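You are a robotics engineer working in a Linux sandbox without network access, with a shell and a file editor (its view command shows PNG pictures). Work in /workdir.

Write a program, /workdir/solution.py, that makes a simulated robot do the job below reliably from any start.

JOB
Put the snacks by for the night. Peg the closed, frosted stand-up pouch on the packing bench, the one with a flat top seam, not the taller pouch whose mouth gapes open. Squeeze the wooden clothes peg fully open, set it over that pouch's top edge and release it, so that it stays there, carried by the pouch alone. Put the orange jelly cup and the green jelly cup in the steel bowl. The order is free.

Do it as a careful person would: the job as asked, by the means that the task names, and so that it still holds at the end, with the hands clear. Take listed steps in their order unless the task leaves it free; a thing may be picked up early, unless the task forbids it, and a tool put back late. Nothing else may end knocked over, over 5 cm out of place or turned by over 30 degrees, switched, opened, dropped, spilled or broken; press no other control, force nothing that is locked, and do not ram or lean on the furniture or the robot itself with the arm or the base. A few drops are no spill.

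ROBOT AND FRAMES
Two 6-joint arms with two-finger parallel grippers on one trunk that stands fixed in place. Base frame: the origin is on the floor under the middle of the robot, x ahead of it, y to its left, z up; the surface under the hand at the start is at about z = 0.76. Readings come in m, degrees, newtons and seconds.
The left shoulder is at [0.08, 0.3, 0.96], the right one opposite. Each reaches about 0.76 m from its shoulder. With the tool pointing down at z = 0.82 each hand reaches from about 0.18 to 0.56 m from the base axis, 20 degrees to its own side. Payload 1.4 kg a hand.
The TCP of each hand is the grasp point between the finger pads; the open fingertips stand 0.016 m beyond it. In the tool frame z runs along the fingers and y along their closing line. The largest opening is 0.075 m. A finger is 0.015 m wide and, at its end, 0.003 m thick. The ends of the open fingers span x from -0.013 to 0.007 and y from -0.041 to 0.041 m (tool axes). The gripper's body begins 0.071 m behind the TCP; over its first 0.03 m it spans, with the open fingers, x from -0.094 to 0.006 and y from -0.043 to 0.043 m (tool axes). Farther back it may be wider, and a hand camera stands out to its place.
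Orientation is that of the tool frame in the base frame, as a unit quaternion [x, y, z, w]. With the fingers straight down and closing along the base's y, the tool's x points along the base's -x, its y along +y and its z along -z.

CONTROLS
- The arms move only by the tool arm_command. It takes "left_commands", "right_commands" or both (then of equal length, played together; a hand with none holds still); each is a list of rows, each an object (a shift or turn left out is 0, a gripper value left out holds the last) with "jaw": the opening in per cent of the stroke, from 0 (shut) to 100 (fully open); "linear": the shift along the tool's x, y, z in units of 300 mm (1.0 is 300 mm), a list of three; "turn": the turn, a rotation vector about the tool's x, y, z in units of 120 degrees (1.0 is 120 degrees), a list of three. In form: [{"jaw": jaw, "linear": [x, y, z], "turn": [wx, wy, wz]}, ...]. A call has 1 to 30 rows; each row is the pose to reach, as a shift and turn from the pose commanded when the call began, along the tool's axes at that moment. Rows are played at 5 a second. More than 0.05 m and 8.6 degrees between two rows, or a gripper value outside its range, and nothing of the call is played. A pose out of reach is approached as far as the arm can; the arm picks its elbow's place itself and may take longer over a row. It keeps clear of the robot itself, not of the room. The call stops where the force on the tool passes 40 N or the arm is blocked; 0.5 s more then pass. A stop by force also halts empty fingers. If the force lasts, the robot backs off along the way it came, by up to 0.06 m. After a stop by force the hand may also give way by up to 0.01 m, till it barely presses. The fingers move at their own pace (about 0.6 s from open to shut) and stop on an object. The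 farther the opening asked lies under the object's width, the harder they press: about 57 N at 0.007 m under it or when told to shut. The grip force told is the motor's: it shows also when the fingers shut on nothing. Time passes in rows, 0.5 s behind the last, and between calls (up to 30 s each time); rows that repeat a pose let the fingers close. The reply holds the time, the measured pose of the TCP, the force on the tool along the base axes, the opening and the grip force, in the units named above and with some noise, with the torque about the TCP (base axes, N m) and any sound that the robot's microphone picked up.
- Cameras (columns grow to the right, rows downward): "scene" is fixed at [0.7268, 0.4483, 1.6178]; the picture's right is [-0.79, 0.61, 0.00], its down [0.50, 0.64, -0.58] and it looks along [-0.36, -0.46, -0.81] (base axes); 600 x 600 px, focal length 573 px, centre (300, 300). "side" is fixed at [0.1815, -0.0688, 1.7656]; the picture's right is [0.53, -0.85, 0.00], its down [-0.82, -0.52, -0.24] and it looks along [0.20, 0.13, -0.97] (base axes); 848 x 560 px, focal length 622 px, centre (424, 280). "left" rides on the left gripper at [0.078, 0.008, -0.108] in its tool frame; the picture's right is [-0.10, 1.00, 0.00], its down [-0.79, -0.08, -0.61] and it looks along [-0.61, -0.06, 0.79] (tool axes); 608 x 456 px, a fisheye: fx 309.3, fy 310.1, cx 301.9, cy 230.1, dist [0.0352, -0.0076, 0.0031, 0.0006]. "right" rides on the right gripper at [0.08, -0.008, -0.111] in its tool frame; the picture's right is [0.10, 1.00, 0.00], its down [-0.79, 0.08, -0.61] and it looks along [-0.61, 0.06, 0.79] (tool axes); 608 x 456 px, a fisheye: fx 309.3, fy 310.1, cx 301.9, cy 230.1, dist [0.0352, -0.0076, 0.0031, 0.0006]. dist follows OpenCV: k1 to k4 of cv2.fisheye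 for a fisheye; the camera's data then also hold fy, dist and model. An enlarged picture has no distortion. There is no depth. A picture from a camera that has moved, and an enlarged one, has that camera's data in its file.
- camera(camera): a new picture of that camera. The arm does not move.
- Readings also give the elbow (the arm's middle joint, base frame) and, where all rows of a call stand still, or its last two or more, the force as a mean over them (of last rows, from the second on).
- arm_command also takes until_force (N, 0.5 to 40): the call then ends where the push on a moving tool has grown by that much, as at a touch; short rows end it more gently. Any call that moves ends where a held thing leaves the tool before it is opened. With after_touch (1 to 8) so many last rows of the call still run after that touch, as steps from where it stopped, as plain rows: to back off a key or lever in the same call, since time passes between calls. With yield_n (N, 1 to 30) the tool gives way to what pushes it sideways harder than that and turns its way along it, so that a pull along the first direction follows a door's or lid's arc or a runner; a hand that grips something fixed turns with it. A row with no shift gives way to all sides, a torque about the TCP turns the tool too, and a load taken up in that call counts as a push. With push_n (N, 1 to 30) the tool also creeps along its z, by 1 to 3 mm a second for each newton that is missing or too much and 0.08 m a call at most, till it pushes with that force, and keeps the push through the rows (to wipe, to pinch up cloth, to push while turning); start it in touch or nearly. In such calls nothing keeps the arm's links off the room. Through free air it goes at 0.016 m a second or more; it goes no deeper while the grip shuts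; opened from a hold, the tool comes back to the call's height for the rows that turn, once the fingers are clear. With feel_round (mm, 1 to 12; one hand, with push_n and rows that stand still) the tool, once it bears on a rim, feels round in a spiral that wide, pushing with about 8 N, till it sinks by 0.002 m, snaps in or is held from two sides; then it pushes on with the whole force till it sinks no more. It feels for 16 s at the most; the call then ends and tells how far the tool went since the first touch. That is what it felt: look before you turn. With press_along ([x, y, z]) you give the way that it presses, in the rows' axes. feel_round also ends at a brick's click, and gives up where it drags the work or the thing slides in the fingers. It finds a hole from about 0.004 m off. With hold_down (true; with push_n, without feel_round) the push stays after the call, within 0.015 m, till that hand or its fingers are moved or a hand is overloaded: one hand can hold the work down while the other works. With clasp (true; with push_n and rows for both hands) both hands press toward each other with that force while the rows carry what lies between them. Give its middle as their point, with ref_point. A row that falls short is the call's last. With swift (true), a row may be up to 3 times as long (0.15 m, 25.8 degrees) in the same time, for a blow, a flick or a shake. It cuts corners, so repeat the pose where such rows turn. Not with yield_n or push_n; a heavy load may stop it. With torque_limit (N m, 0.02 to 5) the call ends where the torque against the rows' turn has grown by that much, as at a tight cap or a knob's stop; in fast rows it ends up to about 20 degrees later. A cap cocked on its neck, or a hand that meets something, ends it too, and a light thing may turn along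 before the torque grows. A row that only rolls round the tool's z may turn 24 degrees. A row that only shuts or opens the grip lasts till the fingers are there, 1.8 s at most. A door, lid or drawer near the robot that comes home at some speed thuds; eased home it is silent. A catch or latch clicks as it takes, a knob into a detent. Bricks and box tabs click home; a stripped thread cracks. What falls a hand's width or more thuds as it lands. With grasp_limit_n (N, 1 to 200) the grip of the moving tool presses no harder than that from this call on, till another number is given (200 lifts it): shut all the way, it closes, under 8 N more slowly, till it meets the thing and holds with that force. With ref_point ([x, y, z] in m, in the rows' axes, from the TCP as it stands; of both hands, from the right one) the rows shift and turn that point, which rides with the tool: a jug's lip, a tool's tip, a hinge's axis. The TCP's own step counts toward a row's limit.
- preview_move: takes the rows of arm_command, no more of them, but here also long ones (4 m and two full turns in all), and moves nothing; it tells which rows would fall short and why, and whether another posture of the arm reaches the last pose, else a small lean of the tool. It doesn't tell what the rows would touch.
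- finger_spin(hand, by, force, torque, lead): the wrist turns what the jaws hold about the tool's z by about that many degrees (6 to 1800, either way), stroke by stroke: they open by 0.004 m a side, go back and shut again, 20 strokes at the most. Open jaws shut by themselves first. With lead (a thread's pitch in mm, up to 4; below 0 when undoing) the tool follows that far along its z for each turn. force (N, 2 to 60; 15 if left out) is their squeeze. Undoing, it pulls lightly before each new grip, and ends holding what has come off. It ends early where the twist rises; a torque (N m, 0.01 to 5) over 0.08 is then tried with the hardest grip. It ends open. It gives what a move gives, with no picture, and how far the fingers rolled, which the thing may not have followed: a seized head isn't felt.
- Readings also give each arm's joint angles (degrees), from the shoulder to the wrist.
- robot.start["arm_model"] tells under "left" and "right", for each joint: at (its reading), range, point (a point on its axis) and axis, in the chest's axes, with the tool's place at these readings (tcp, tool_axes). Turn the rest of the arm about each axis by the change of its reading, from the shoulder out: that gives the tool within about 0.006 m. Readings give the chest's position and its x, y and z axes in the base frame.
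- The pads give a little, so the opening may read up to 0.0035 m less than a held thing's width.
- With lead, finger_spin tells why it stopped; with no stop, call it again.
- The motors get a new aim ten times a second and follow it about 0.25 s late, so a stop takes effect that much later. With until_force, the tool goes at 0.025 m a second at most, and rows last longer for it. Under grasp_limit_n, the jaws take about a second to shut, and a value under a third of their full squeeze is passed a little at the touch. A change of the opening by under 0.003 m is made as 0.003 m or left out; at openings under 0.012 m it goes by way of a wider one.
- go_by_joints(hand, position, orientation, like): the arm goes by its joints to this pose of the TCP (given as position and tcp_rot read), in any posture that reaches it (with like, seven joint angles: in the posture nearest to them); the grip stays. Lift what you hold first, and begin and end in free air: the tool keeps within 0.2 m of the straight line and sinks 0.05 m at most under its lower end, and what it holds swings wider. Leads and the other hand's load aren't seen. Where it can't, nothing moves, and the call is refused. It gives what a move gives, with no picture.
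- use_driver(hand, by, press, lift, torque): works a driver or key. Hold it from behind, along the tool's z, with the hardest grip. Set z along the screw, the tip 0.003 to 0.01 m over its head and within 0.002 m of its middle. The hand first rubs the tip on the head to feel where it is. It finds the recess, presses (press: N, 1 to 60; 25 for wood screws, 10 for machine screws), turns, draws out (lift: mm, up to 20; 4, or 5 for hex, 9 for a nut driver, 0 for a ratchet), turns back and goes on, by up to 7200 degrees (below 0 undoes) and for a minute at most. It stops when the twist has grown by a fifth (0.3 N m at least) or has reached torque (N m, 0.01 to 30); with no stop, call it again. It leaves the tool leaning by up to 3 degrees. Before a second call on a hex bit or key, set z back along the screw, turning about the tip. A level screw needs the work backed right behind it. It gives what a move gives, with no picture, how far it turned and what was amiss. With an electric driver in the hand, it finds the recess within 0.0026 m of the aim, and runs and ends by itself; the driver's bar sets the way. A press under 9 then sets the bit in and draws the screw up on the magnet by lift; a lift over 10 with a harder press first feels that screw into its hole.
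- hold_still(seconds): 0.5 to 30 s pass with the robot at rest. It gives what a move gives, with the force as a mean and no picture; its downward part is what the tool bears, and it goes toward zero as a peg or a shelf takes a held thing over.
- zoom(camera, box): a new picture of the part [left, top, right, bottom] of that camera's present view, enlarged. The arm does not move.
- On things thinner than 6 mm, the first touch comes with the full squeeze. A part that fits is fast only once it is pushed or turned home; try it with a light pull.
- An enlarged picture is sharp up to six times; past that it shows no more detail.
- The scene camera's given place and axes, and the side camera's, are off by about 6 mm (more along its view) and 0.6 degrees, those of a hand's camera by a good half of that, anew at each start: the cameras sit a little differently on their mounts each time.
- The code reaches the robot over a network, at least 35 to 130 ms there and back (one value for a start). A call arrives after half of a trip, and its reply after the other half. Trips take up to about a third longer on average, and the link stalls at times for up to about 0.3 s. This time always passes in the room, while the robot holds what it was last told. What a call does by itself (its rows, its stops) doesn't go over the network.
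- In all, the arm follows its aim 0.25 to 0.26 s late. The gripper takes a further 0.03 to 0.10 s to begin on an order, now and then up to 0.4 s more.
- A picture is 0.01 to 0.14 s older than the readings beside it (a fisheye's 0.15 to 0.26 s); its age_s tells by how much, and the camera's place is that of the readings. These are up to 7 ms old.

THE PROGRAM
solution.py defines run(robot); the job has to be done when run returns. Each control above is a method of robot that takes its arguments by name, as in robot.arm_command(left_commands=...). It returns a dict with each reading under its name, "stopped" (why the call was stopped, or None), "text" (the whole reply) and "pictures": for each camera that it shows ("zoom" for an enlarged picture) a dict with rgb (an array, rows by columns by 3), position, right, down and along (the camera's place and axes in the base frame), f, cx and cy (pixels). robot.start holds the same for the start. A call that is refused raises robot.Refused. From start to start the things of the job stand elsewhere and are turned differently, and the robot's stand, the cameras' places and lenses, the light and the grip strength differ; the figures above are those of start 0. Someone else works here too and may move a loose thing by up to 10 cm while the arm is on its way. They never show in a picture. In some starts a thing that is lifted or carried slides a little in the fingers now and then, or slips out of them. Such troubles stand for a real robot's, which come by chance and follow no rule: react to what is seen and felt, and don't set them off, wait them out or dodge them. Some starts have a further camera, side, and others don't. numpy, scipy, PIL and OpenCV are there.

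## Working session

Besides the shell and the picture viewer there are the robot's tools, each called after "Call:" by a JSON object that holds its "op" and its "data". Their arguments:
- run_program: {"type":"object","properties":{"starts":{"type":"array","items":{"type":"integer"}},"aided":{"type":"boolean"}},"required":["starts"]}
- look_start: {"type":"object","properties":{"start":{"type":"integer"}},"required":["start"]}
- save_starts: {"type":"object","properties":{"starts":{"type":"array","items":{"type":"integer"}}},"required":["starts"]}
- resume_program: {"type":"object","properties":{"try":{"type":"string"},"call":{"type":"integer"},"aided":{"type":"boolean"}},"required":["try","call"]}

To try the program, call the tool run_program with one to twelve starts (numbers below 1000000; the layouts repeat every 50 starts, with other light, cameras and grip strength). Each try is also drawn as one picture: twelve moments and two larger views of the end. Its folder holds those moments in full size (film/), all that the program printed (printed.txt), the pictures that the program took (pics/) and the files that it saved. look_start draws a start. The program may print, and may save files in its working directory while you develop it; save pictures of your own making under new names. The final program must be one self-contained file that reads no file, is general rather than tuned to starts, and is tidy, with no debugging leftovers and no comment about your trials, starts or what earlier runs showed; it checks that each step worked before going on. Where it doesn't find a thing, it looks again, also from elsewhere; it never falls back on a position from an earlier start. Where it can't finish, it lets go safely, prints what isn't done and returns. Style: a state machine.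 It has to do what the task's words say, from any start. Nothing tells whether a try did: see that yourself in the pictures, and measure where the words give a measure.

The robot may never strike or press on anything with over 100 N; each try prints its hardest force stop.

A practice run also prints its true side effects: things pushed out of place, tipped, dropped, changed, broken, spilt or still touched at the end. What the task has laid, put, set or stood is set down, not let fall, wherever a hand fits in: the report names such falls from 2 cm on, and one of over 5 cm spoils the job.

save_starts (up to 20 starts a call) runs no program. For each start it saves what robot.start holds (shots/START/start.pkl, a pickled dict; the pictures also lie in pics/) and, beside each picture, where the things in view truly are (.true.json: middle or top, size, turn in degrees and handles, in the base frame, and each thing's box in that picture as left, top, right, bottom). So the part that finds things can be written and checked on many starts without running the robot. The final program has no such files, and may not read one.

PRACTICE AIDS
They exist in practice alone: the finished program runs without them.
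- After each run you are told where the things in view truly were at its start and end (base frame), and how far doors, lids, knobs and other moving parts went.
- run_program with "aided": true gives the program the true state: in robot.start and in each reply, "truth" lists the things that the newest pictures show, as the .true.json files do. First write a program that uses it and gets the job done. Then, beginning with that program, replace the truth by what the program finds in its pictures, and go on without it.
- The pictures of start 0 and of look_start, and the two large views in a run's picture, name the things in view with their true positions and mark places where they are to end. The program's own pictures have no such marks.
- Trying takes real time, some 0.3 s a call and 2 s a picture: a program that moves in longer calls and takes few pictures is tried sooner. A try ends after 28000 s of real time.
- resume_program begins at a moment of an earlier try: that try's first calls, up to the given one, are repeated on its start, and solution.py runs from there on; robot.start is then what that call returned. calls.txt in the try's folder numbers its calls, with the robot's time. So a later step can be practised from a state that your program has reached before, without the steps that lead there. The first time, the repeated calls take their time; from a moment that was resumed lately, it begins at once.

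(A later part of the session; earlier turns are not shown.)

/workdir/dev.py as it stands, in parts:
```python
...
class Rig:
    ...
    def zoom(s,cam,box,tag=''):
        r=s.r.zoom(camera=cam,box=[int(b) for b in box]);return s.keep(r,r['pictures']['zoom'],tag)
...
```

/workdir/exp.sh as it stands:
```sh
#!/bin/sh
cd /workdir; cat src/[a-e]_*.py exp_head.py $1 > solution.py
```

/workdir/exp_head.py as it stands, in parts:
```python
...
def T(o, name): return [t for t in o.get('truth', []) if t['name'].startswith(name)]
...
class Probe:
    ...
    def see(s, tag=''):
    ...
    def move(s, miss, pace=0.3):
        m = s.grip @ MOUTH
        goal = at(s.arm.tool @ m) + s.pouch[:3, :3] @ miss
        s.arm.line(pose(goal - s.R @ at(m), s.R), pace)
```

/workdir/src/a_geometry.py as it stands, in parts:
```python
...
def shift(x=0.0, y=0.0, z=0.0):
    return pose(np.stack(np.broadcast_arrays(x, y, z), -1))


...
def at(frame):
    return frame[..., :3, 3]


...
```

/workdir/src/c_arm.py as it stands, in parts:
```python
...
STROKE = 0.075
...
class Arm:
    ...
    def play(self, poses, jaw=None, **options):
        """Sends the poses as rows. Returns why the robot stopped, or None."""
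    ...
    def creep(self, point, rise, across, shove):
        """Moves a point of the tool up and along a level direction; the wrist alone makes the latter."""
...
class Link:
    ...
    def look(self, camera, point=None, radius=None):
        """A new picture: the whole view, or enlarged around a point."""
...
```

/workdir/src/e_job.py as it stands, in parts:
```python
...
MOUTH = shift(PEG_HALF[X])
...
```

View /workdir/v/a.png

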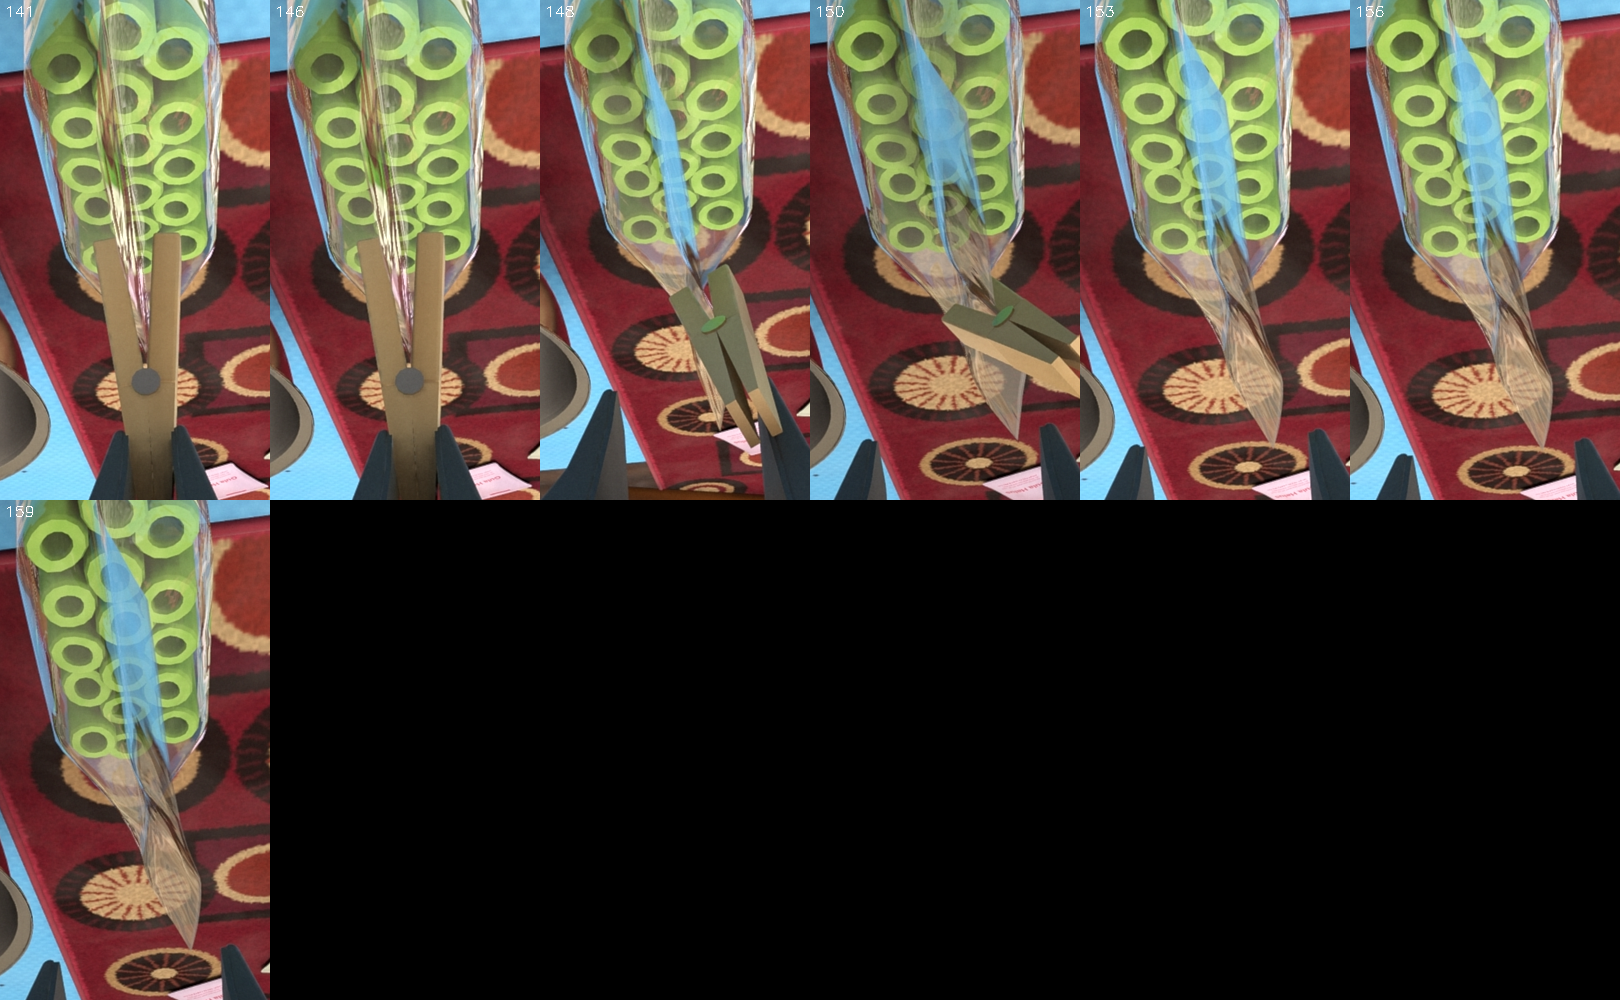

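```bash
cd /workdir && cat runs/012_start0/printed.txt | tail -30 | cut -c1-260; ls runs/012_start0/pics | tail -8; ls runs/012_start0/
```

```text
dy 0.001 hover [-7.9  0.6  1.1] 0.81 0.75 0.0055 [-4.7, 1.7, -2.0] [([0.472, 0.116, 0.954], None), ([0.472, 0.109, 0.959], 96), ([0.479, 0.111, 0.84], 0)]
   down [-7.1  0.5 -0.1] 0.81 0.77 0.0055 [-0.8, -0.3, 2.1] [([0.473, 0.116, 0.952], None), ([0.473, 0.109, 0.957], 96), ([0.479, 0.111, 0.84], 0)]
   down [-7.1  0.3 -3.9] 0.88 0.77 0.0055 [-1.6, -1.1, 1.7] [([0.473, 0.116, 0.949], None), ([0.473, 0.109, 0.953], 96), ([0.479, 0.111, 0.84], 0)]
STOP stopped in row 2 (left hand): the held thing left the tool; the commanded pose is now the measured one
SOUND
dy 0.002 hover [-9.1  2.   5. ] 0.62 0.42 0.0 [2.5, -0.5, 1.4] [([0.479, 0.147, 0.875], None), ([0.48, 0.15, 0.882], 164), ([0.478, 0.112, 0.835], None)]
   down [-11.8   2.3  -2.6] 0.81 0.37 0.0 [3.8, -1.4, 2.9] [([0.479, 0.148, 0.876], None), ([0.48, 0.151, 0.884], 161), ([0.478, 0.112, 0.835], None)]
   down [-10.1   2.8  -7.2] 0.81 0.40 0.0 [4.7, -1.4, 1.4] [([0.479, 0.148, 0.876], None), ([0.479, 0.151, 0.883], 163), ([0.478, 0.112, 0.835], None)]
dy -0.001 hover [-11.8  -0.6  -0. ] 0.75 0.36 0.0 [-4.9, 2.1, -1.9] [([0.479, 0.146, 0.876], None), ([0.479, 0.148, 0.884], 159), ([0.478, 0.112, 0.835], None)]
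   down [-10.2  -1.2  -5.7] 0.81 0.37 0.0 [1.1, 0.4, 1.6] [([0.48, 0.146, 0.875], None), ([0.48, 0.149, 0.883], 162), ([0.478, 0.112, 0.835], None)]
   down [-9.4  0.8 -8.5] 0.81 0.36 0.0 [0.5, -0.6, 2.2] [([0.48, 0.147, 0.876], None), ([0.48, 0.149, 0.884], 161), ([0.478, 0.112, 0.835], None)]
dy 0.003 hover [-10.1   3.2   4.2] 0.75 0.45 0.0 [4.3, -2.6, 1.0] [([0.479, 0.148, 0.876], None), ([0.479, 0.15, 0.884], 160), ([0.478, 0.112, 0.835], None)]
   down [-10.6   3.6  -2.5] 0.75 0.41 0.0 [0.8, -1.3, -0.6] [([0.479, 0.148, 0.876], None), ([0.479, 0.151, 0.884], 160), ([0.478, 0.112, 0.835], None)]
   down [-10.8   3.7  -3.7] 0.81 0.37 0.0 [3.8, -3.1, 0.8] [([0.479, 0.148, 0.876], None), ([0.479, 0.15, 0.884], 161), ([0.478, 0.112, 0.835], None)]
dy -0.002 hover [-9.7 -1.2  2.7] 0.75 0.37 0.0 [0.1, 0.3, 1.4] [([0.479, 0.148, 0.876], None), ([0.479, 0.15, 0.884], 161), ([0.478, 0.112, 0.835], None)]
   down [-8.4 -2.3 -1.7] 0.75 0.39 0.0 [0.8, 0.4, 1.8] [([0.479, 0.147, 0.876], None), ([0.479, 0.15, 0.884], 160), ([0.478, 0.112, 0.835], None)]
   down [-6.1 -1.1 -8.5] 0.81 0.41 0.0 [0.7, 0.5, 2.7] [([0.48, 0.147, 0.876], None), ([0.481, 0.149, 0.883], 161), ([0.478, 0.112, 0.835], None)]
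dy 0.0 hover [-10.4   0.1   1.8] 0.75 0.38 0.0 [-0.8, -0.5, -2.0] [([0.479, 0.148, 0.876], None), ([0.479, 0.151, 0.884], 160), ([0.478, 0.112, 0.835], None)]
   down [-10.4  -0.   -0.1] 0.75 0.36 0.0 [3.2, -2.6, 1.4] [([0.479, 0.148, 0.876], None), ([0.479, 0.15, 0.884], 160), ([0.478, 0.112, 0.835], None)]
   down [-10.7  -0.3  -5.6] 0.81 0.34 0.0 [3.3, -2.2, 2.2] [([0.48, 0.147, 0.875], None), ([0.481, 0.15, 0.883], 162), ([0.478, 0.112, 0.835], None)]
270_zoom.json
270_zoom.png
271_zoom.json
271_zoom.png
273_zoom.json
273_zoom.png
275_zoom.json
275_zoom.png
calls.txt
film
film.png
pics
printed.txt
solution.py
```

View /workdir/runs/012_start0/film.png

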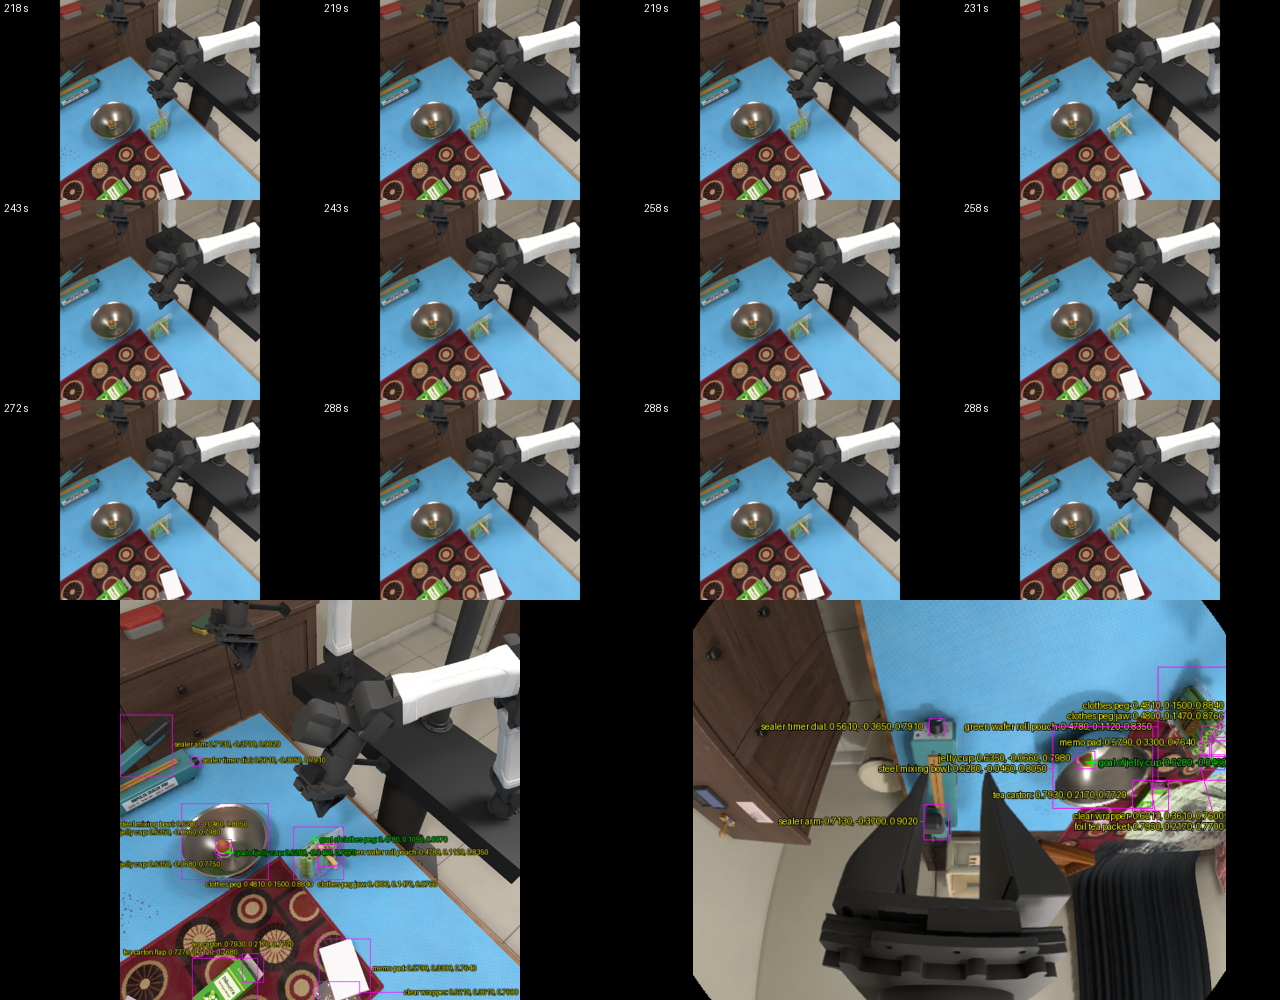

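```bash
cd /workdir && cat >> exp_head.py <<'EOF'

def tell(o, tag=''):
    j, p = T(o, 'clothes peg jaw'), [t for t in T(o, 'clothes peg') if t['name'] == 'clothes peg']
    if j and p: print(tag, o.get('time'), np.round(np.array(j[0]['pivot']) * 1000).astype(int), j[0]['now'], 'tilt', p[0]['tilt'], 'w', o.get('left_width'), np.round(np.array(j[0].get('axis', [0,0,0])), 2).tolist(), 'SOUND' if 'heard' in o.get('text', '') else '')
    else: print(tag, 'no truth')
EOF
cat > e13.py <<'EOF'
def run(robot):
    P = Probe(robot, '030_start0'); arm = P.arm
    p = P.see('start'); spot = at(P.peg @ shift(0.02))
    print(T(P.robot.last, 'clothes peg'))
    arm.play([arm.command], 100 * 0.0125 / STROKE); tell(P.L.readings)
    for s in (0.5, 0.5, 0.5, 0.5, 1, 1, 1, 2, 2, 3, 5, 10):
        tell(robot.hold_still(seconds=s))
        if s in (2, 10): P.L.look(arm.name, spot, 0.06)
EOF
./exp.sh e13.py
```

```text
(no output)
```

Call:
{"op": "resume_program", "data": {"try": "032_start0", "call": 118, "aided": true}}

```text
start 0: the program ran to its end; ended at 182 s after 21 calls; force stops 0; side effects: none; picture: runs/034_start0/film.png
truly, at the start (base frame, m): clothes peg jaw middle [0.34, 0.041, 0.769], turned to -0.0 degrees (shut 0.0, open 12.0); clothes peg middle [0.34, 0.036, 0.763], turned 86.0 degrees; green wafer roll pouch middle [0.479, 0.111, 0.84], turned -2.0 degrees; jelly cup middle [0.464, 0.33, 0.771], turned -63.0 degrees; steel mixing bowl middle [0.628, -0.046, 0.805], turned 6.0 degrees; jelly cup middle [0.389, -0.115, 0.771], turned -42.0 degrees; sealer timer dial middle [0.561, -0.365, 0.791], turned to 0.0 degrees (shut 0.0, open 240.0); memo pad middle [0.579, 0.33, 0.764], turned -110.0 degrees; clear wrapper middle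 [0.621, 0.361, 0.76], its own corners [[0.588, 0.399, 0.76], [0.58, 0.33, 0.76], [0.655, 0.322, 0.76], [0.662, 0.391, 0.76]], 100% lying open; sealer arm middle [0.713, -0.37, 0.902], turned to -0.0 degrees (shut 0.0, open 20.0); heat sealer middle [0.73, -0.37, 0.809], turned -90.0 degrees; tea carton flap middle [0.727, 0.212, 0.768], turned to 52.0 degrees (shut 0.0, open 88.0); foil tea packet middle [0.795, 0.217, 0.77], turned 94.0 degrees; tea carton middle [0.793, 0.217, 0.772], turned 94.0 degrees
truly, at the end (base frame, m): clothes peg jaw middle [0.512, 0.019, 0.765], turned to -0.0 degrees (shut 0.0, open 12.0); clothes peg middle [0.504, 0.017, 0.765], turned -37.0 degrees; green wafer roll pouch middle [0.478, 0.112, 0.839]; jelly cup middle [0.464, 0.33, 0.771], turned -63.0 degrees; steel mixing bowl middle [0.628, -0.046, 0.805], turned 6.0 degrees; jelly cup middle [0.389, -0.115, 0.771], turned -42.0 degrees; memo pad middle [0.579, 0.33, 0.764], turned -110.0 degrees; tea carton flap middle [0.727, 0.212, 0.768], turned to 52.0 degrees (shut 0.0, open 88.0); sealer timer dial middle [0.561, -0.365, 0.791], turned to 0.0 degrees (shut 0.0, open 240.0); clear wrapper middle [0.621, 0.361, 0.76], its own corners [[0.588, 0.399, 0.76], [0.58, 0.33, 0.76], [0.655, 0.322, 0.76], [0.662, 0.391, 0.76]], 100% lying open; sealer arm middle [0.713, -0.37, 0.902], turned to -0.0 degrees (shut 0.0, open 20.0); foil tea packet middle [0.795, 0.217, 0.77], turned 94.0 degrees; tea carton middle [0.793, 0.217, 0.772], turned 94.0 degrees
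truly, parts that move: clothes peg jaw turns from 0 (shut) to 12 (open) degrees: -0 at the start, -0 to 12 on the way, -0 at the end; sealer timer dial turns from 0 (shut) to 240 (open) degrees: 0 at the start, 0 to 0 on the way, 0 at the end; sealer arm turns from 0 (shut) to 20 (open) degrees: -0 at the start, -0 to -0 on the way, -0 at the end; tea carton flap turns from 0 (shut) to 88 (open) degrees: 52 at the start, 52 to 52 on the way, 52 at the end
start [-10.4   0.6 -24.2] 0.88 0.78 0.0085 [[468, 112, 932], [479, 111, 839]] [None, 96] [12.0] 26.0
[{'name': 'clothes peg jaw', 'centre': [0.468, 0.116, 0.927], 'moves': 'turns', 'axis': [1.0, -0.02, -0.05], 'pivot': [0.468, 0.112, 0.932], 'now': 12.0, 'shut_open': [0.0, 12.0]}, {'name': 'clothes peg', 'centre': [0.468, 0.109, 0.932], 'size': [0.072, 0.01, 0.006], 'yaw': -117.0, 'tilt': 96, 'foot_top_z': [0.896, 0.968]}]
SOUND
 147.5 [470 113 927] 5.6 tilt 91 w 0.0125 [0.97, 0.13, 0.18] SOUND
 148.6 [463 128 913] -0.0 tilt 61 w 0.0035 [0.83, -0.54, 0.1] 
 149.7 [463 121 922] -0.0 tilt 59 w 0.0127 [0.87, -0.48, 0.03] 
 150.8 [511  59 770] -0.0 tilt 51 w 0.0127 [-0.24, -0.58, 0.77] 
 151.8 [506  19 765] -0.0 tilt 90 w 0.0127 [0.0, 0.0, 1.0] 
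 153.4 [506  19 765] -0.0 tilt 90 w 0.0127 [0.0, 0.0, 1.0] 
 155.0 [506  19 765] -0.0 tilt 90 w 0.0127 [0.0, 0.0, 1.0] 
 156.6 [506  19 765] -0.0 tilt 90 w 0.0127 [0.0, 0.0, 1.0] 
 159.2 [506  19 765] -0.0 tilt 90 w 0.0127 [0.0, 0.0, 1.0] 
 161.9 [506  19 765] -0.0 tilt 90 w 0.0127 [0.0, 0.0, 1.0] 
 165.6 [506  19 765] -0.0 tilt 90 w 0.0127 [0.0, 0.0, 1.0] 
 171.2 [506  19 765] -0.0 tilt 90 w 0.0127 [0.0, 0.0, 1.0] 
 181.8 [506  19 765] -0.0 tilt 90 w 0.0127 [0.0, 0.0, 1.0]
```

```bash
cd /workdir && cut -c1-140 runs/024_start0/printed.txt; sed -n '60,92p' runs/024_start0/calls.txt | tr '\n' ';'; echo; cut -c1-170 runs/026_start0/printed.txt; cut -c1-170 runs/025_start0/printed.txt
```

```text
start [-11.4   0.9  17.9] 0.75 0.71 0.0085 [[469, 112, 975], [479, 111, 840]] [0]
dz -8.0 dy 0.6 F0.5 [-11.7   1.   16. ] 0.81 0.70 0.0085 [[469, 112, 972], [479, 111, 840]] [0]
dz -4.0 dy 0.5 F3.2 [-10.1   2.   10.7] 0.81 0.69 0.0085 [[470, 113, 967], [479, 111, 840]] [0]
dz -3.0 dy -0.5 F0.9 [-9.8  1.7  8.7] 0.81 0.70 0.0085 [[470, 113, 966], [479, 111, 840]] [0]
dz -3.0 dy 0.0 F1.5 [-10.1   1.7   6. ] 0.88 0.68 0.0085 [[470, 113, 963], [479, 111, 840]] [0]
dz -3.0 dy 0.0 F0.6 [-10.7   1.9   2. ] 0.94 0.67 0.0085 [[469, 113, 959], [479, 111, 840]] [0]
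dz -3.0 dy 0.0 F1.1 [-9.4  1.5  0.4] 0.94 0.69 0.0085 [[470, 113, 957], [479, 111, 840]] [0]
dz -3.0 dy 0.0 F1.4 [-9.6  0.4 -4.8] 0.94 0.70 0.0085 [[470, 112, 952], [479, 111, 840]] [0]
dz -3.0 dy 0.0 F0.9 [-10.3   0.6  -7.3] 1.00 0.70 0.0085 [[470, 112, 950], [479, 111, 840]] [0]
dz -3.0 dy 0.0 F2.0 [-9.7  0.6 -9.9] 1.00 0.67 0.0085 [[470, 112, 947], [479, 111, 840]] [0]
dz -3.0 dy 0.0 F2.0 [ -8.8   0.7 -11.5] 1.00 0.66 0.0085 [[470, 112, 946], [479, 111, 840]] [0]
dz -3.0 dy 0.0 F2.7 [ -8.6   0.6 -13. ] 1.00 0.67 0.0083 [[472, 111, 944], [479, 110, 840]] [1]
dz -3.0 dy 0.0 F3.6 [ -8.5   0.4 -13.7] 1.00 0.68 0.0083 [[473, 110, 943], [480, 110, 840]] [1]
60 86.8 s camera;61 86.9 s camera;62 87.0 s camera;63 87.1 s camera;64 88.2 s arm_command;65 88.3 s zoom;66 90.3 s arm_command;67 90.4 s zoom;68 92.1 s arm_command;69 92.1 s zoom;70 93.8 s arm_command;71 93.9 s zoom;72 95.8 s arm_command;73 95.9 s zoom;74 97.5 s arm_command;75 97.6 s zoom;76 99.3 s arm_command;77 99.4 s zoom;78 101.2 s arm_command;79 101.3 s zoom;80 102.8 s arm_command;81 102.8 s zoom;82 104.5 s arm_command;83 104.6 s zoom;84 106.3 s arm_command;85 106.4 s zoom;86 108.0 s arm_command;87 108.1 s zoom;88 109.7 s arm_command;89 109.8 s zoom;
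seated [ -9.    0.7 -11.2] 1.00 0.66 0.0085 [[470, 112, 946], [479, 111, 840]] [0, 96] [12.0] 26.8
F 20 [ -9.2   0.8 -11.1] 0.94 0.67 0.0085 [[470, 112, 946], [479, 111, 840]] [0, 96] [12.0] 23.0
F 14 [ -9.2   0.8 -11.5] 1.00 0.61 0.0088 [[471, 111, 945], [479, 110, 840]] [0, 95] [11.0] 13.4
F 10 [ -9.1   0.9 -11.8] 1.00 0.61 0.0088 [[471, 111, 945], [479, 110, 840]] [0, 95] [11.0] 13.3
F 7 [ -9.    0.8 -11.7] 1.00 0.61 0.009 [[471, 111, 945], [479, 110, 840]] [0, 95] [10.8] 7.7
F 5 [ -9.3   0.9 -11.4] 1.00 0.60 0.009 [[471, 111, 945], [479, 110, 840]] [0, 95] [10.8] 6.8
F 3 [ -9.1   0.9 -11.7] 1.00 0.61 0.009 [[471, 111, 945], [479, 110, 840]] [0, 95] [10.8] 7.4
F 2 [ -9.3   0.9 -11.6] 1.00 0.60 0.009 [[471, 111, 945], [479, 110, 840]] [0, 95] [10.8] 6.2
SOUND
F 1 [ -5.7   2.1 -11.1] 0.94 0.44 0.0115 [[471, 111, 945], [478, 111, 839]] [None, 91] [1.5] 4.9
SOUND
open 0.0125 [-7.5 -7.4 -9.2] 0.94 0.35 0.013 [[490, 152, 898], [480, 113, 836]] [None, 164] [6.6] 0.0
SOUND
open 0.016 [ -3.4  -3.1 -11.2] 1.00 0.30 0.016 [[469, 224, 765], [479, 113, 838]] [None, 90] [-0.0] 0.1
open 0.02 [ -4.2  -0.6 -10.7] 1.00 0.31 0.02 [[469, 224, 765], [479, 113, 838]] [None, 90] [-0.0] 0.3
open 0.03 [ -3.8  -3.5 -10.7] 1.00 0.32 0.03 [[469, 224, 765], [479, 113, 838]] [None, 90] [-0.0] 0.1
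end [ -4.6  -3.9 -11.2] 1.00 0.32 0.03 [[469, 224, 765], [479, 113, 838]] [None, 90] [-0.0] 0.1
seated [ -9.1   0.7 -11.3] 1.00 0.68 0.0085 [[470, 112, 946], [479, 111, 840]] [0]
SOUND
open [ -8.6   0.5 -12.6] 0.88 0.28 0.0305 [[487, 119, 923], [479, 113, 839]] [None]
wait [-6.7 -1.7 -9. ] 0.94 0.36 0.0305 [[503, -27, 766], [479, 111, 839]] [None]
back [-24.9   2.2   6.5] 1.00 0.35 0.0305 [[503, -27, 766], [479, 111, 839]] [None]
end [-25.1   2.    3.6] 1.00 0.35 0.0305 [[503, -27, 766], [479, 111, 839]] [None]
```

```bash
cd /workdir && cat > e13.py <<'EOF'
def run(robot):
    c = robot.start
    c = robot.zoom(camera='left', box=[200, 150, 400, 350]); tell(c, 'start')
    tell(robot.arm_command(left_commands=[{'jaw': 60, 'linear': [0, 0, -1e-4]}]))
    for i in range(5): tell(robot.preview_move(left_commands=[{'linear': [0, 0, -0.01]}]), 'p')
    robot.zoom(camera='left', box=[200, 150, 400, 350])
    for s in (0.5, 0.5, 2, 5, 20):
        o = robot.hold_still(seconds=s); tell(o)
    print([t.get('tilt') for t in T(o, 'green')])
    robot.zoom(camera='left', box=[200, 150, 400, 350])
EOF
./exp.sh e13.py
```

```text
(no output)
```

Call:
{"op": "resume_program", "data": {"try": "024_start0", "call": 79, "aided": true}}

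```text
start 0: the program ran to its end; ended at 134 s after 14 calls; force stops 0; side effects: none; picture: runs/035_start0/film.png
truly, at the start (base frame, m): clothes peg jaw middle [0.34, 0.041, 0.769], turned to -0.0 degrees (shut 0.0, open 12.0); clothes peg middle [0.34, 0.036, 0.763], turned 86.0 degrees; green wafer roll pouch middle [0.479, 0.111, 0.84], turned -2.0 degrees; jelly cup middle [0.464, 0.33, 0.771], turned -63.0 degrees; steel mixing bowl middle [0.628, -0.046, 0.805], turned 6.0 degrees; jelly cup middle [0.389, -0.115, 0.771], turned -42.0 degrees; sealer timer dial middle [0.561, -0.365, 0.791], turned to 0.0 degrees (shut 0.0, open 240.0); memo pad middle [0.579, 0.33, 0.764], turned -110.0 degrees; clear wrapper middle [0.621, 0.361, 0.76], its own corners [[0.588, 0.399, 0.76], [0.58, 0.33, 0.76], [0.655, 0.322, 0.76], [0.662, 0.391, 0.76]], 100% lying open; sealer arm middle [0.713, -0.37, 0.902], turned to -0.0 degrees (shut 0.0, open 20.0); heat sealer middle [0.73, -0.37, 0.809], turned -90.0 degrees; tea carton flap middle [0.727, 0.212, 0.768], turned to 52.0 degrees (shut 0.0, open 88.0); foil tea packet middle [0.795, 0.217, 0.77], turned 94.0 degrees; tea carton middle [0.793, 0.217, 0.772], turned 94.0 degrees
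truly, at the end (base frame, m): clothes peg jaw middle [0.431, 0.177, 0.763], turned to -0.0 degrees (shut 0.0, open 12.0); clothes peg middle [0.427, 0.179, 0.769], turned -32.0 degrees; green wafer roll pouch middle [0.479, 0.111, 0.839]; jelly cup middle [0.464, 0.33, 0.771], turned -63.0 degrees; steel mixing bowl middle [0.628, -0.046, 0.805], turned 6.0 degrees; jelly cup middle [0.389, -0.115, 0.771], turned -42.0 degrees; memo pad middle [0.579, 0.33, 0.764], turned -110.0 degrees; sealer timer dial middle [0.561, -0.365, 0.791], turned to 0.0 degrees (shut 0.0, open 240.0); tea carton flap middle [0.727, 0.212, 0.768], turned to 52.0 degrees (shut 0.0, open 88.0); clear wrapper middle [0.621, 0.361, 0.76], its own corners [[0.588, 0.399, 0.76], [0.58, 0.33, 0.76], [0.655, 0.322, 0.76], [0.662, 0.391, 0.76]], 100% lying open; sealer arm middle [0.713, -0.37, 0.902], turned to -0.0 degrees (shut 0.0, open 20.0); foil tea packet middle [0.795, 0.217, 0.77], turned 94.0 degrees; tea carton middle [0.793, 0.217, 0.772], turned 94.0 degrees
truly, parts that move: clothes peg jaw turns from 0 (shut) to 12 (open) degrees: -0 at the start, -0 to 12 on the way, -0 at the end; sealer timer dial turns from 0 (shut) to 240 (open) degrees: 0 at the start, 0 to 0 on the way, 0 at the end; sealer arm turns from 0 (shut) to 20 (open) degrees: -0 at the start, -0 to -0 on the way, -0 at the end; tea carton flap turns from 0 (shut) to 88 (open) degrees: 52 at the start, 52 to 52 on the way, 52 at the end
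start None [470 112 952] 12.0 tilt 96 w None [1.0, -0.03, -0.06] 
 102.5 [462 150 818] -0.0 tilt 111 w 0.0455 [0.07, 0.98, 0.19] SOUND
p None [434 179 772] -0.0 tilt 155 w None [0.38, 0.83, -0.4] 
p None [427 179 767] -0.0 tilt 177 w None [0.48, 0.88, 0.05] 
p None [427 179 766] -0.0 tilt 180 w None [0.52, 0.85, 0.0] 
p None [427 179 766] -0.0 tilt 180 w None [0.52, 0.85, 0.0] 
p None [427 179 766] -0.0 tilt 180 w None [0.52, 0.85, 0.0] 
 104.1 [427 179 766] -0.0 tilt 180 w 0.0455 [0.52, 0.85, 0.0] 
 105.2 [427 179 766] -0.0 tilt 180 w 0.0455 [0.52, 0.85, 0.0] 
 107.8 [427 179 766] -0.0 tilt 180 w 0.0455 [0.52, 0.85, 0.0] 
 113.3 [427 179 766] -0.0 tilt 180 w 0.0455 [0.52, 0.85, 0.0] 
 133.9 [427 179 766] -0.0 tilt 180 w 0.0455 [0.52, 0.85, 0.0] 
[None]
```

Call:
{"op": "resume_program", "data": {"try": "032_start0", "call": 114, "aided": true}}

```text
start 0: the program ran to its end; ended at 174 s after 14 calls; force stops 0; side effects: none; picture: runs/036_start0/film.png
truly, at the start (base frame, m): clothes peg jaw middle [0.34, 0.041, 0.769], turned to -0.0 degrees (shut 0.0, open 12.0); clothes peg middle [0.34, 0.036, 0.763], turned 86.0 degrees; green wafer roll pouch middle [0.479, 0.111, 0.84], turned -2.0 degrees; jelly cup middle [0.464, 0.33, 0.771], turned -63.0 degrees; steel mixing bowl middle [0.628, -0.046, 0.805], turned 6.0 degrees; jelly cup middle [0.389, -0.115, 0.771], turned -42.0 degrees; sealer timer dial middle [0.561, -0.365, 0.791], turned to 0.0 degrees (shut 0.0, open 240.0); memo pad middle [0.579, 0.33, 0.764], turned -110.0 degrees; clear wrapper middle [0.621, 0.361, 0.76], its own corners [[0.588, 0.399, 0.76], [0.58, 0.33, 0.76], [0.655, 0.322, 0.76], [0.662, 0.391, 0.76]], 100% lying open; sealer arm middle [0.713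, -0.37, 0.902], turned to -0.0 degrees (shut 0.0, open 20.0); heat sealer middle [0.73, -0.37, 0.809], turned -90.0 degrees; tea carton flap middle [0.727, 0.212, 0.768], turned to 52.0 degrees (shut 0.0, open 88.0); foil tea packet middle [0.795, 0.217, 0.77], turned 94.0 degrees; tea carton middle [0.793, 0.217, 0.772], turned 94.0 degrees
truly, at the end (base frame, m): clothes peg jaw middle [0.46, 0.071, 0.765], turned to -0.0 degrees (shut 0.0, open 12.0); clothes peg middle [0.458, 0.079, 0.765], turned -22.0 degrees; green wafer roll pouch middle [0.479, 0.111, 0.839]; jelly cup middle [0.464, 0.33, 0.771], turned -63.0 degrees; steel mixing bowl middle [0.628, -0.046, 0.805], turned 6.0 degrees; jelly cup middle [0.389, -0.115, 0.771], turned -42.0 degrees; memo pad middle [0.579, 0.33, 0.764], turned -110.0 degrees; sealer timer dial middle [0.561, -0.365, 0.791], turned to 0.0 degrees (shut 0.0, open 240.0); tea carton flap middle [0.727, 0.212, 0.768], turned to 52.0 degrees (shut 0.0, open 88.0); clear wrapper middle [0.621, 0.361, 0.76], its own corners [[0.588, 0.399, 0.76], [0.58, 0.33, 0.76], [0.655, 0.322, 0.76], [0.662, 0.391, 0.76]], 100% lying open; sealer arm middle [0.713, -0.37, 0.902], turned to -0.0 degrees (shut 0.0, open 20.0); foil tea packet middle [0.795, 0.217, 0.77], turned 94.0 degrees; tea carton middle [0.793, 0.217, 0.772], turned 94.0 degrees
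truly, parts that move: clothes peg jaw turns from 0 (shut) to 12 (open) degrees: -0 at the start, -0 to 12 on the way, -0 at the end; sealer timer dial turns from 0 (shut) to 240 (open) degrees: 0 at the start, 0 to 0 on the way, 0 at the end; sealer arm turns from 0 (shut) to 20 (open) degrees: -0 at the start, -0 to -0 on the way, -0 at the end; tea carton flap turns from 0 (shut) to 88 (open) degrees: 52 at the start, 52 to 52 on the way, 52 at the end
start None [467 112 937] 12.0 tilt 96 w None [1.0, -0.02, -0.06] 
 142.6 [480 121 928] 8.1 tilt 104 w 0.0445 [0.98, 0.08, -0.2] SOUND
p None [477 122 928] 8.7 tilt 100 w None [0.99, 0.09, -0.14] 
p None [479 120 928] 7.9 tilt 99 w None [0.97, 0.07, -0.24] 
p None [480 117 927] 7.0 tilt 100 w None [0.97, 0.05, -0.24] 
p None [477 116 927] 7.9 tilt 100 w None [0.97, 0.04, -0.23] 
p None [478 116 927] 11.6 tilt 102 w None [0.96, -0.01, -0.28] 
 144.4 [475 119 926] 11.8 tilt 106 w 0.0445 [0.97, -0.24, -0.05] 
 145.5 [471 113 933] -0.0 tilt 63 w 0.0445 [0.97, -0.23, -0.1] 
 148.1 [456  75 765] -0.0 tilt 88 w 0.0445 [-0.01, -0.03, -1.0] 
 153.7 [457  76 765] -0.0 tilt 90 w 0.0445 [0.0, 0.0, -1.0] 
 174.3 [457  76 765] -0.0 tilt 90 w 0.0445 [0.0, 0.0, -1.0] 
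[None]
```

```bash
cd /workdir && cat >> exp_head.py <<'EOF'

def watch(robot, waits=(0.5, 0.5, 2, 5, 20), n=5):
    tell(robot.arm_command(left_commands=[{'jaw': 60, 'linear': [0, 0, -1e-4]}]))
    for i in range(n): tell(robot.preview_move(left_commands=[{'linear': [0, 0, -0.01]}]), 'p')
    robot.zoom(camera='left', box=[200, 150, 400, 350])
    for s in waits:
        o = robot.hold_still(seconds=s); tell(o)
        j = T(o, 'clothes peg jaw')
        if not j or j[0]['pivot'][2] < 0.8: break
    robot.zoom(camera='left', box=[200, 150, 400, 350])
def seat(P, x0, y0, depth):
    arm = P.arm
    def step(dz, dy):
        arm.creep(P.grip @ MOUTH, dz, P.pouch[:3, Y], dy)
        return P.see()
    p = P.see()
    P.move([x0 - p[0], 0, 0.014 - p[2]]); p = P.see()
    for i in range(8):
        if p[2] < 0.002: break
        p = step(-0.003, y0 - p[1] if abs(p[1] - y0) > 0.0004 else 0)
    print('entry', p * 1000)
    for i in range(6):
        if p[2] < -depth + 0.0015: break
        p = step(max(-0.01, -depth - p[2]), 0); print(p * 1000, end=' ')
    P.see('seated')
EOF
cat > e14.py <<'EOF'
def run(robot):
    P = Probe(robot, '030_start0')
    seat(P, 0.0, 0.0012, 0.02)
    watch(robot)
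EOF
./exp.sh e14.py
```

```text
(no output)
```

Call:
{"op": "resume_program", "data": {"try": "030_start0", "call": 93, "aided": true}}

```text
start 0: the program ran to its end; ended at 158 s after 36 calls; force stops 0; side effects: none; picture: runs/037_start0/film.png
truly, at the start (base frame, m): clothes peg jaw middle [0.34, 0.041, 0.769], turned to -0.0 degrees (shut 0.0, open 12.0); clothes peg middle [0.34, 0.036, 0.763], turned 86.0 degrees; green wafer roll pouch middle [0.479, 0.111, 0.84], turned -2.0 degrees; jelly cup middle [0.464, 0.33, 0.771], turned -63.0 degrees; steel mixing bowl middle [0.628, -0.046, 0.805], turned 6.0 degrees; jelly cup middle [0.389, -0.115, 0.771], turned -42.0 degrees; sealer timer dial middle [0.561, -0.365, 0.791], turned to 0.0 degrees (shut 0.0, open 240.0); memo pad middle [0.579, 0.33, 0.764], turned -110.0 degrees; clear wrapper middle [0.621, 0.361, 0.76], its own corners [[0.588, 0.399, 0.76], [0.58, 0.33, 0.76], [0.655, 0.322, 0.76], [0.662, 0.391, 0.76]], 100% lying open; sealer arm middle [0.713, -0.37, 0.902], turned to -0.0 degrees (shut 0.0, open 20.0); heat sealer middle [0.73, -0.37, 0.809], turned -90.0 degrees; tea carton flap middle [0.727, 0.212, 0.768], turned to 52.0 degrees (shut 0.0, open 88.0); foil tea packet middle [0.795, 0.217, 0.77], turned 94.0 degrees; tea carton middle [0.793, 0.217, 0.772], turned 94.0 degrees
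truly, at the end (base frame, m): clothes peg jaw middle [0.44, 0.081, 0.765], turned to -0.0 degrees (shut 0.0, open 12.0); clothes peg middle [0.446, 0.086, 0.765], turned 163.0 degrees; green wafer roll pouch middle [0.479, 0.111, 0.839]; jelly cup middle [0.464, 0.33, 0.771], turned -63.0 degrees; steel mixing bowl middle [0.628, -0.046, 0.805], turned 6.0 degrees; jelly cup middle [0.389, -0.115, 0.771], turned -42.0 degrees; memo pad middle [0.579, 0.33, 0.764], turned -110.0 degrees; tea carton flap middle [0.727, 0.212, 0.768], turned to 52.0 degrees (shut 0.0, open 88.0); sealer timer dial middle [0.561, -0.365, 0.791], turned to 0.0 degrees (shut 0.0, open 240.0); clear wrapper middle [0.621, 0.361, 0.76], its own corners [[0.588, 0.399, 0.76], [0.58, 0.33, 0.76], [0.655, 0.322, 0.76], [0.662, 0.391, 0.76]], 100% lying open; foil tea packet middle [0.795, 0.217, 0.77], turned 94.0 degrees; sealer arm middle [0.713, -0.37, 0.902], turned to -0.0 degrees (shut 0.0, open 20.0); tea carton middle [0.793, 0.217, 0.772], turned 94.0 degrees
truly, parts that move: clothes peg jaw turns from 0 (shut) to 12 (open) degrees: -0 at the start, -0 to 12 on the way, -0 at the end; sealer timer dial turns from 0 (shut) to 240 (open) degrees: 0 at the start, 0 to 0 on the way, 0 at the end; sealer arm turns from 0 (shut) to 20 (open) degrees: -0 at the start, -0 to -0 on the way, -0 at the end; tea carton flap turns from 0 (shut) to 88 (open) degrees: 52 at the start, 52 to 52 on the way, 52 at the end
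entry [-0.5  1.6  0.6]
[ 1.3  0.6 -7.3] [  1.1   1.7 -16.7] [  1.2   1.8 -20.2] seated [  1.1   1.9 -20. ] 0.88 0.70 0.0085 [[479, 112, 937], [479, 111, 839]] [None, 96] [12.0] 26.2
 146.8 [474 117 929] 4.5 tilt 97 w 0.0445 [0.99, -0.07, 0.09] SOUND
p None [475 116 928] 10.0 tilt 99 w None [0.99, -0.1, 0.08] 
p None [475 116 928] 7.1 tilt 99 w None [0.99, -0.09, 0.09] 
p None [475 115 928] 8.2 tilt 98 w None [0.99, -0.1, 0.1] 
p None [475 115 928] 7.7 tilt 98 w None [0.99, -0.1, 0.13] 
p None [475 115 928] 7.2 tilt 97 w None [0.98, -0.12, 0.15] 
 148.4 [474 119 927] 7.9 tilt 99 w 0.0445 [0.92, -0.35, 0.15] SOUND
 149.5 [473 116 923] -0.0 tilt 58 w 0.0445 [0.97, -0.13, -0.21] SOUND
 152.1 [468  84 875] -0.0 tilt 82 w 0.0445 [0.86, 0.46, -0.23] 
 157.7 [445  83 765] -0.0 tilt 90 w 0.0445 [0.0, 0.0, 1.0]
```

```bash
cd /workdir && cat > e13.py <<'EOF'
def run(robot):
    c = robot.zoom(camera='left', box=[200, 150, 400, 350]); tell(c, 'start')
    for f in (14, 8, 4, 2, 1, 1, 1):
        o = robot.arm_command(left_commands=[{'jaw': 0}] * 3, grasp_limit_n=f)
        tell(o, f'limit {f} F {o["left_grasp_force"]} pouch {[t.get("tilt") for t in T(o, "green")]}')
        if T(o, "green")[0].get('tilt') is None: break
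    watch(robot, n=1)
    print([t.get('tilt') for t in T(robot.hold_still(seconds=0.5), 'green')])
EOF
./exp.sh e13.py
```

```text
(no output)
```

Call:
{"op": "resume_program", "data": {"try": "024_start0", "call": 79, "aided": true}}

```text
start 0: the program ran to its end; ended at 144 s after 18 calls; force stops 0; side effects: none; picture: runs/038_start0/film.png
truly, at the start (base frame, m): clothes peg jaw middle [0.34, 0.041, 0.769], turned to -0.0 degrees (shut 0.0, open 12.0); clothes peg middle [0.34, 0.036, 0.763], turned 86.0 degrees; green wafer roll pouch middle [0.479, 0.111, 0.84], turned -2.0 degrees; jelly cup middle [0.464, 0.33, 0.771], turned -63.0 degrees; steel mixing bowl middle [0.628, -0.046, 0.805], turned 6.0 degrees; jelly cup middle [0.389, -0.115, 0.771], turned -42.0 degrees; sealer timer dial middle [0.561, -0.365, 0.791], turned to 0.0 degrees (shut 0.0, open 240.0); memo pad middle [0.579, 0.33, 0.764], turned -110.0 degrees; clear wrapper middle [0.621, 0.361, 0.76], its own corners [[0.588, 0.399, 0.76], [0.58, 0.33, 0.76], [0.655, 0.322, 0.76], [0.662, 0.391, 0.76]], 100% lying open; sealer arm middle [0.713, -0.37, 0.902], turned to -0.0 degrees (shut 0.0, open 20.0); heat sealer middle [0.73, -0.37, 0.809], turned -90.0 degrees; tea carton flap middle [0.727, 0.212, 0.768], turned to 52.0 degrees (shut 0.0, open 88.0); foil tea packet middle [0.795, 0.217, 0.77], turned 94.0 degrees; tea carton middle [0.793, 0.217, 0.772], turned 94.0 degrees
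truly, at the end (base frame, m): clothes peg jaw middle [0.47, 0.116, 0.947], turned to 7.4 degrees (shut 0.0, open 12.0); clothes peg middle [0.47, 0.109, 0.952], turned -129.0 degrees; green wafer roll pouch middle [0.479, 0.11, 0.84], turned -3.0 degrees; jelly cup middle [0.464, 0.33, 0.771], turned -63.0 degrees; steel mixing bowl middle [0.628, -0.046, 0.805], turned 6.0 degrees; jelly cup middle [0.389, -0.115, 0.771], turned -42.0 degrees; memo pad middle [0.579, 0.33, 0.764], turned -110.0 degrees; sealer timer dial middle [0.561, -0.365, 0.791], turned to 0.0 degrees (shut 0.0, open 240.0); tea carton flap middle [0.727, 0.212, 0.768], turned to 52.0 degrees (shut 0.0, open 88.0); clear wrapper middle [0.621, 0.361, 0.76], its own corners [[0.588, 0.399, 0.76], [0.58, 0.33, 0.76], [0.655, 0.322, 0.76], [0.662, 0.391, 0.76]], 100% lying open; sealer arm middle [0.713, -0.37, 0.902], turned to -0.0 degrees (shut 0.0, open 20.0); foil tea packet middle [0.795, 0.217, 0.77], turned 94.0 degrees; tea carton middle [0.793, 0.217, 0.772], turned 94.0 degrees
truly, parts that move: clothes peg jaw turns from 0 (shut) to 12 (open) degrees: -0 at the start, -0 to 12 on the way, 7.4 at the end; sealer timer dial turns from 0 (shut) to 240 (open) degrees: 0 at the start, 0 to 0 on the way, 0 at the end; sealer arm turns from 0 (shut) to 20 (open) degrees: -0 at the start, -0 to -0 on the way, -0 at the end; tea carton flap turns from 0 (shut) to 88 (open) degrees: 52 at the start, 52 to 52 on the way, 52 at the end
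start None [470 112 952] 12.0 tilt 96 w None [1.0, -0.03, -0.06] 
limit 14 F 16.5 pouch [0] 102.7 [470 112 952] 8.9 tilt 95 w 0.0092 [1.0, -0.03, -0.06] 
limit 8 F 7.7 pouch [0] 103.9 [470 112 952] 8.7 tilt 95 w 0.0095 [1.0, -0.02, -0.06] 
limit 4 F 8.0 pouch [0] 105.1 [470 112 952] 8.7 tilt 95 w 0.0095 [1.0, -0.02, -0.06] 
limit 2 F 7.0 pouch [0] 106.3 [470 112 952] 8.7 tilt 95 w 0.0097 [1.0, -0.02, -0.06] 
limit 1 F 5.4 pouch [0] 107.5 [470 112 952] 8.6 tilt 95 w 0.0097 [1.0, -0.02, -0.06] 
limit 1 F 5.8 pouch [0] 108.7 [470 112 952] 8.6 tilt 95 w 0.0097 [1.0, -0.02, -0.06] 
limit 1 F 5.1 pouch [0] 110.5 [470 112 952] 8.6 tilt 95 w 0.0097 [1.0, -0.02, -0.06] 
 111.5 [470 112 952] 7.4 tilt 94 w 0.0447 [1.0, 0.0, -0.06] 
p None [470 112 952] 7.4 tilt 94 w None [1.0, 0.0, -0.06] 
 112.7 [470 112 952] 7.4 tilt 94 w 0.0447 [1.0, 0.0, -0.06] 
 113.8 [470 112 952] 7.4 tilt 94 w 0.0447 [1.0, 0.0, -0.06] 
 116.4 [470 112 952] 7.4 tilt 94 w 0.0447 [1.0, 0.0, -0.06] 
 122.0 [470 112 952] 7.4 tilt 94 w 0.0447 [1.0, 0.0, -0.06] 
 142.6 [470 112 952] 7.4 tilt 94 w 0.0447 [1.0, 0.0, -0.06] 
[0]
```

Call:
{"op": "resume_program", "data": {"try": "024_start0", "call": 83, "aided": true}}

```text
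start 0: the program ran to its end; ended at 118 s after 14 calls; force stops 0; side effects: peg was dropped, not set down; picture: runs/039_start0/film.png
truly, at the start (base frame, m): clothes peg jaw middle [0.34, 0.041, 0.769], turned to -0.0 degrees (shut 0.0, open 12.0); clothes peg middle [0.34, 0.036, 0.763], turned 86.0 degrees; green wafer roll pouch middle [0.479, 0.111, 0.84], turned -2.0 degrees; jelly cup middle [0.464, 0.33, 0.771], turned -63.0 degrees; steel mixing bowl middle [0.628, -0.046, 0.805], turned 6.0 degrees; jelly cup middle [0.389, -0.115, 0.771], turned -42.0 degrees; sealer timer dial middle [0.561, -0.365, 0.791], turned to 0.0 degrees (shut 0.0, open 240.0); memo pad middle [0.579, 0.33, 0.764], turned -110.0 degrees; clear wrapper middle [0.621, 0.361, 0.76], its own corners [[0.588, 0.399, 0.76], [0.58, 0.33, 0.76], [0.655, 0.322, 0.76], [0.662, 0.391, 0.76]], 100% lying open; sealer arm middle [0.713, -0.37, 0.902], turned to -0.0 degrees (shut 0.0, open 20.0); heat sealer middle [0.73, -0.37, 0.809], turned -90.0 degrees; tea carton flap middle [0.727, 0.212, 0.768], turned to 52.0 degrees (shut 0.0, open 88.0); foil tea packet middle [0.795, 0.217, 0.77], turned 94.0 degrees; tea carton middle [0.793, 0.217, 0.772], turned 94.0 degrees
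truly, at the end (base frame, m): clothes peg jaw middle [0.501, 0.179, 0.765], turned to -0.0 degrees (shut 0.0, open 12.0); clothes peg middle [0.503, 0.171, 0.765], turned 160.0 degrees; green wafer roll pouch middle [0.479, 0.111, 0.839]; jelly cup middle [0.464, 0.33, 0.771], turned -63.0 degrees; steel mixing bowl middle [0.628, -0.046, 0.805], turned 6.0 degrees; jelly cup middle [0.389, -0.115, 0.771], turned -42.0 degrees; memo pad middle [0.579, 0.33, 0.764], turned -110.0 degrees; sealer timer dial middle [0.561, -0.365, 0.791], turned to 0.0 degrees (shut 0.0, open 240.0); tea carton flap middle [0.727, 0.212, 0.768], turned to 52.0 degrees (shut 0.0, open 88.0); clear wrapper middle [0.621, 0.361, 0.76], its own corners [[0.588, 0.399, 0.76], [0.58, 0.33, 0.76], [0.655, 0.322, 0.76], [0.662, 0.391, 0.76]], 100% lying open; sealer arm middle [0.713, -0.37, 0.902], turned to -0.0 degrees (shut 0.0, open 20.0); foil tea packet middle [0.795, 0.217, 0.77], turned 94.0 degrees; tea carton middle [0.793, 0.217, 0.772], turned 94.0 degrees
truly, parts that move: clothes peg jaw turns from 0 (shut) to 12 (open) degrees: -0 at the start, -0 to 12 on the way, -0 at the end; sealer timer dial turns from 0 (shut) to 240 (open) degrees: 0 at the start, 0 to 0 on the way, 0 at the end; sealer arm turns from 0 (shut) to 20 (open) degrees: -0 at the start, -0 to -0 on the way, -0 at the end; tea carton flap turns from 0 (shut) to 88 (open) degrees: 52 at the start, 52 to 52 on the way, 52 at the end
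start None [470 112 947] 12.0 tilt 96 w None [1.0, -0.03, -0.06] 
limit 14 F 14.5 pouch [0] 106.0 [470 112 947] 10.4 tilt 95 w 0.009 [1.0, -0.03, -0.06] 
limit 8 F 7.6 pouch [0] 107.2 [470 112 947] 10.1 tilt 95 w 0.0092 [1.0, -0.02, -0.07] 
limit 4 F 7.2 pouch [0] 108.4 [470 112 947] 10.1 tilt 95 w 0.0092 [1.0, -0.02, -0.07] 
limit 2 F 5.8 pouch [0] 109.6 [470 112 947] 10.1 tilt 95 w 0.0092 [1.0, -0.02, -0.07] 
limit 1 F 5.4 pouch [0] 111.3 [471 111 947] 10.1 tilt 95 w 0.0095 [1.0, -0.02, -0.09] 
limit 1 F 5.9 pouch [0] 113.0 [471 111 947] 10.1 tilt 95 w 0.0095 [1.0, -0.02, -0.09] 
limit 1 F 5.7 pouch [0] 114.8 [471 112 947] 10.1 tilt 95 w 0.0095 [1.0, -0.02, -0.09] 
 115.8 [518 142 824] -0.0 tilt 67 w 0.0455 [0.54, 0.59, 0.59] SOUND
p None [505 163 768] -0.0 tilt 104 w None [-0.04, -0.24, -0.97] 
 117.1 [504 174 765] -0.0 tilt 90 w 0.0455 [0.0, 0.0, -1.0] 
[None]
```

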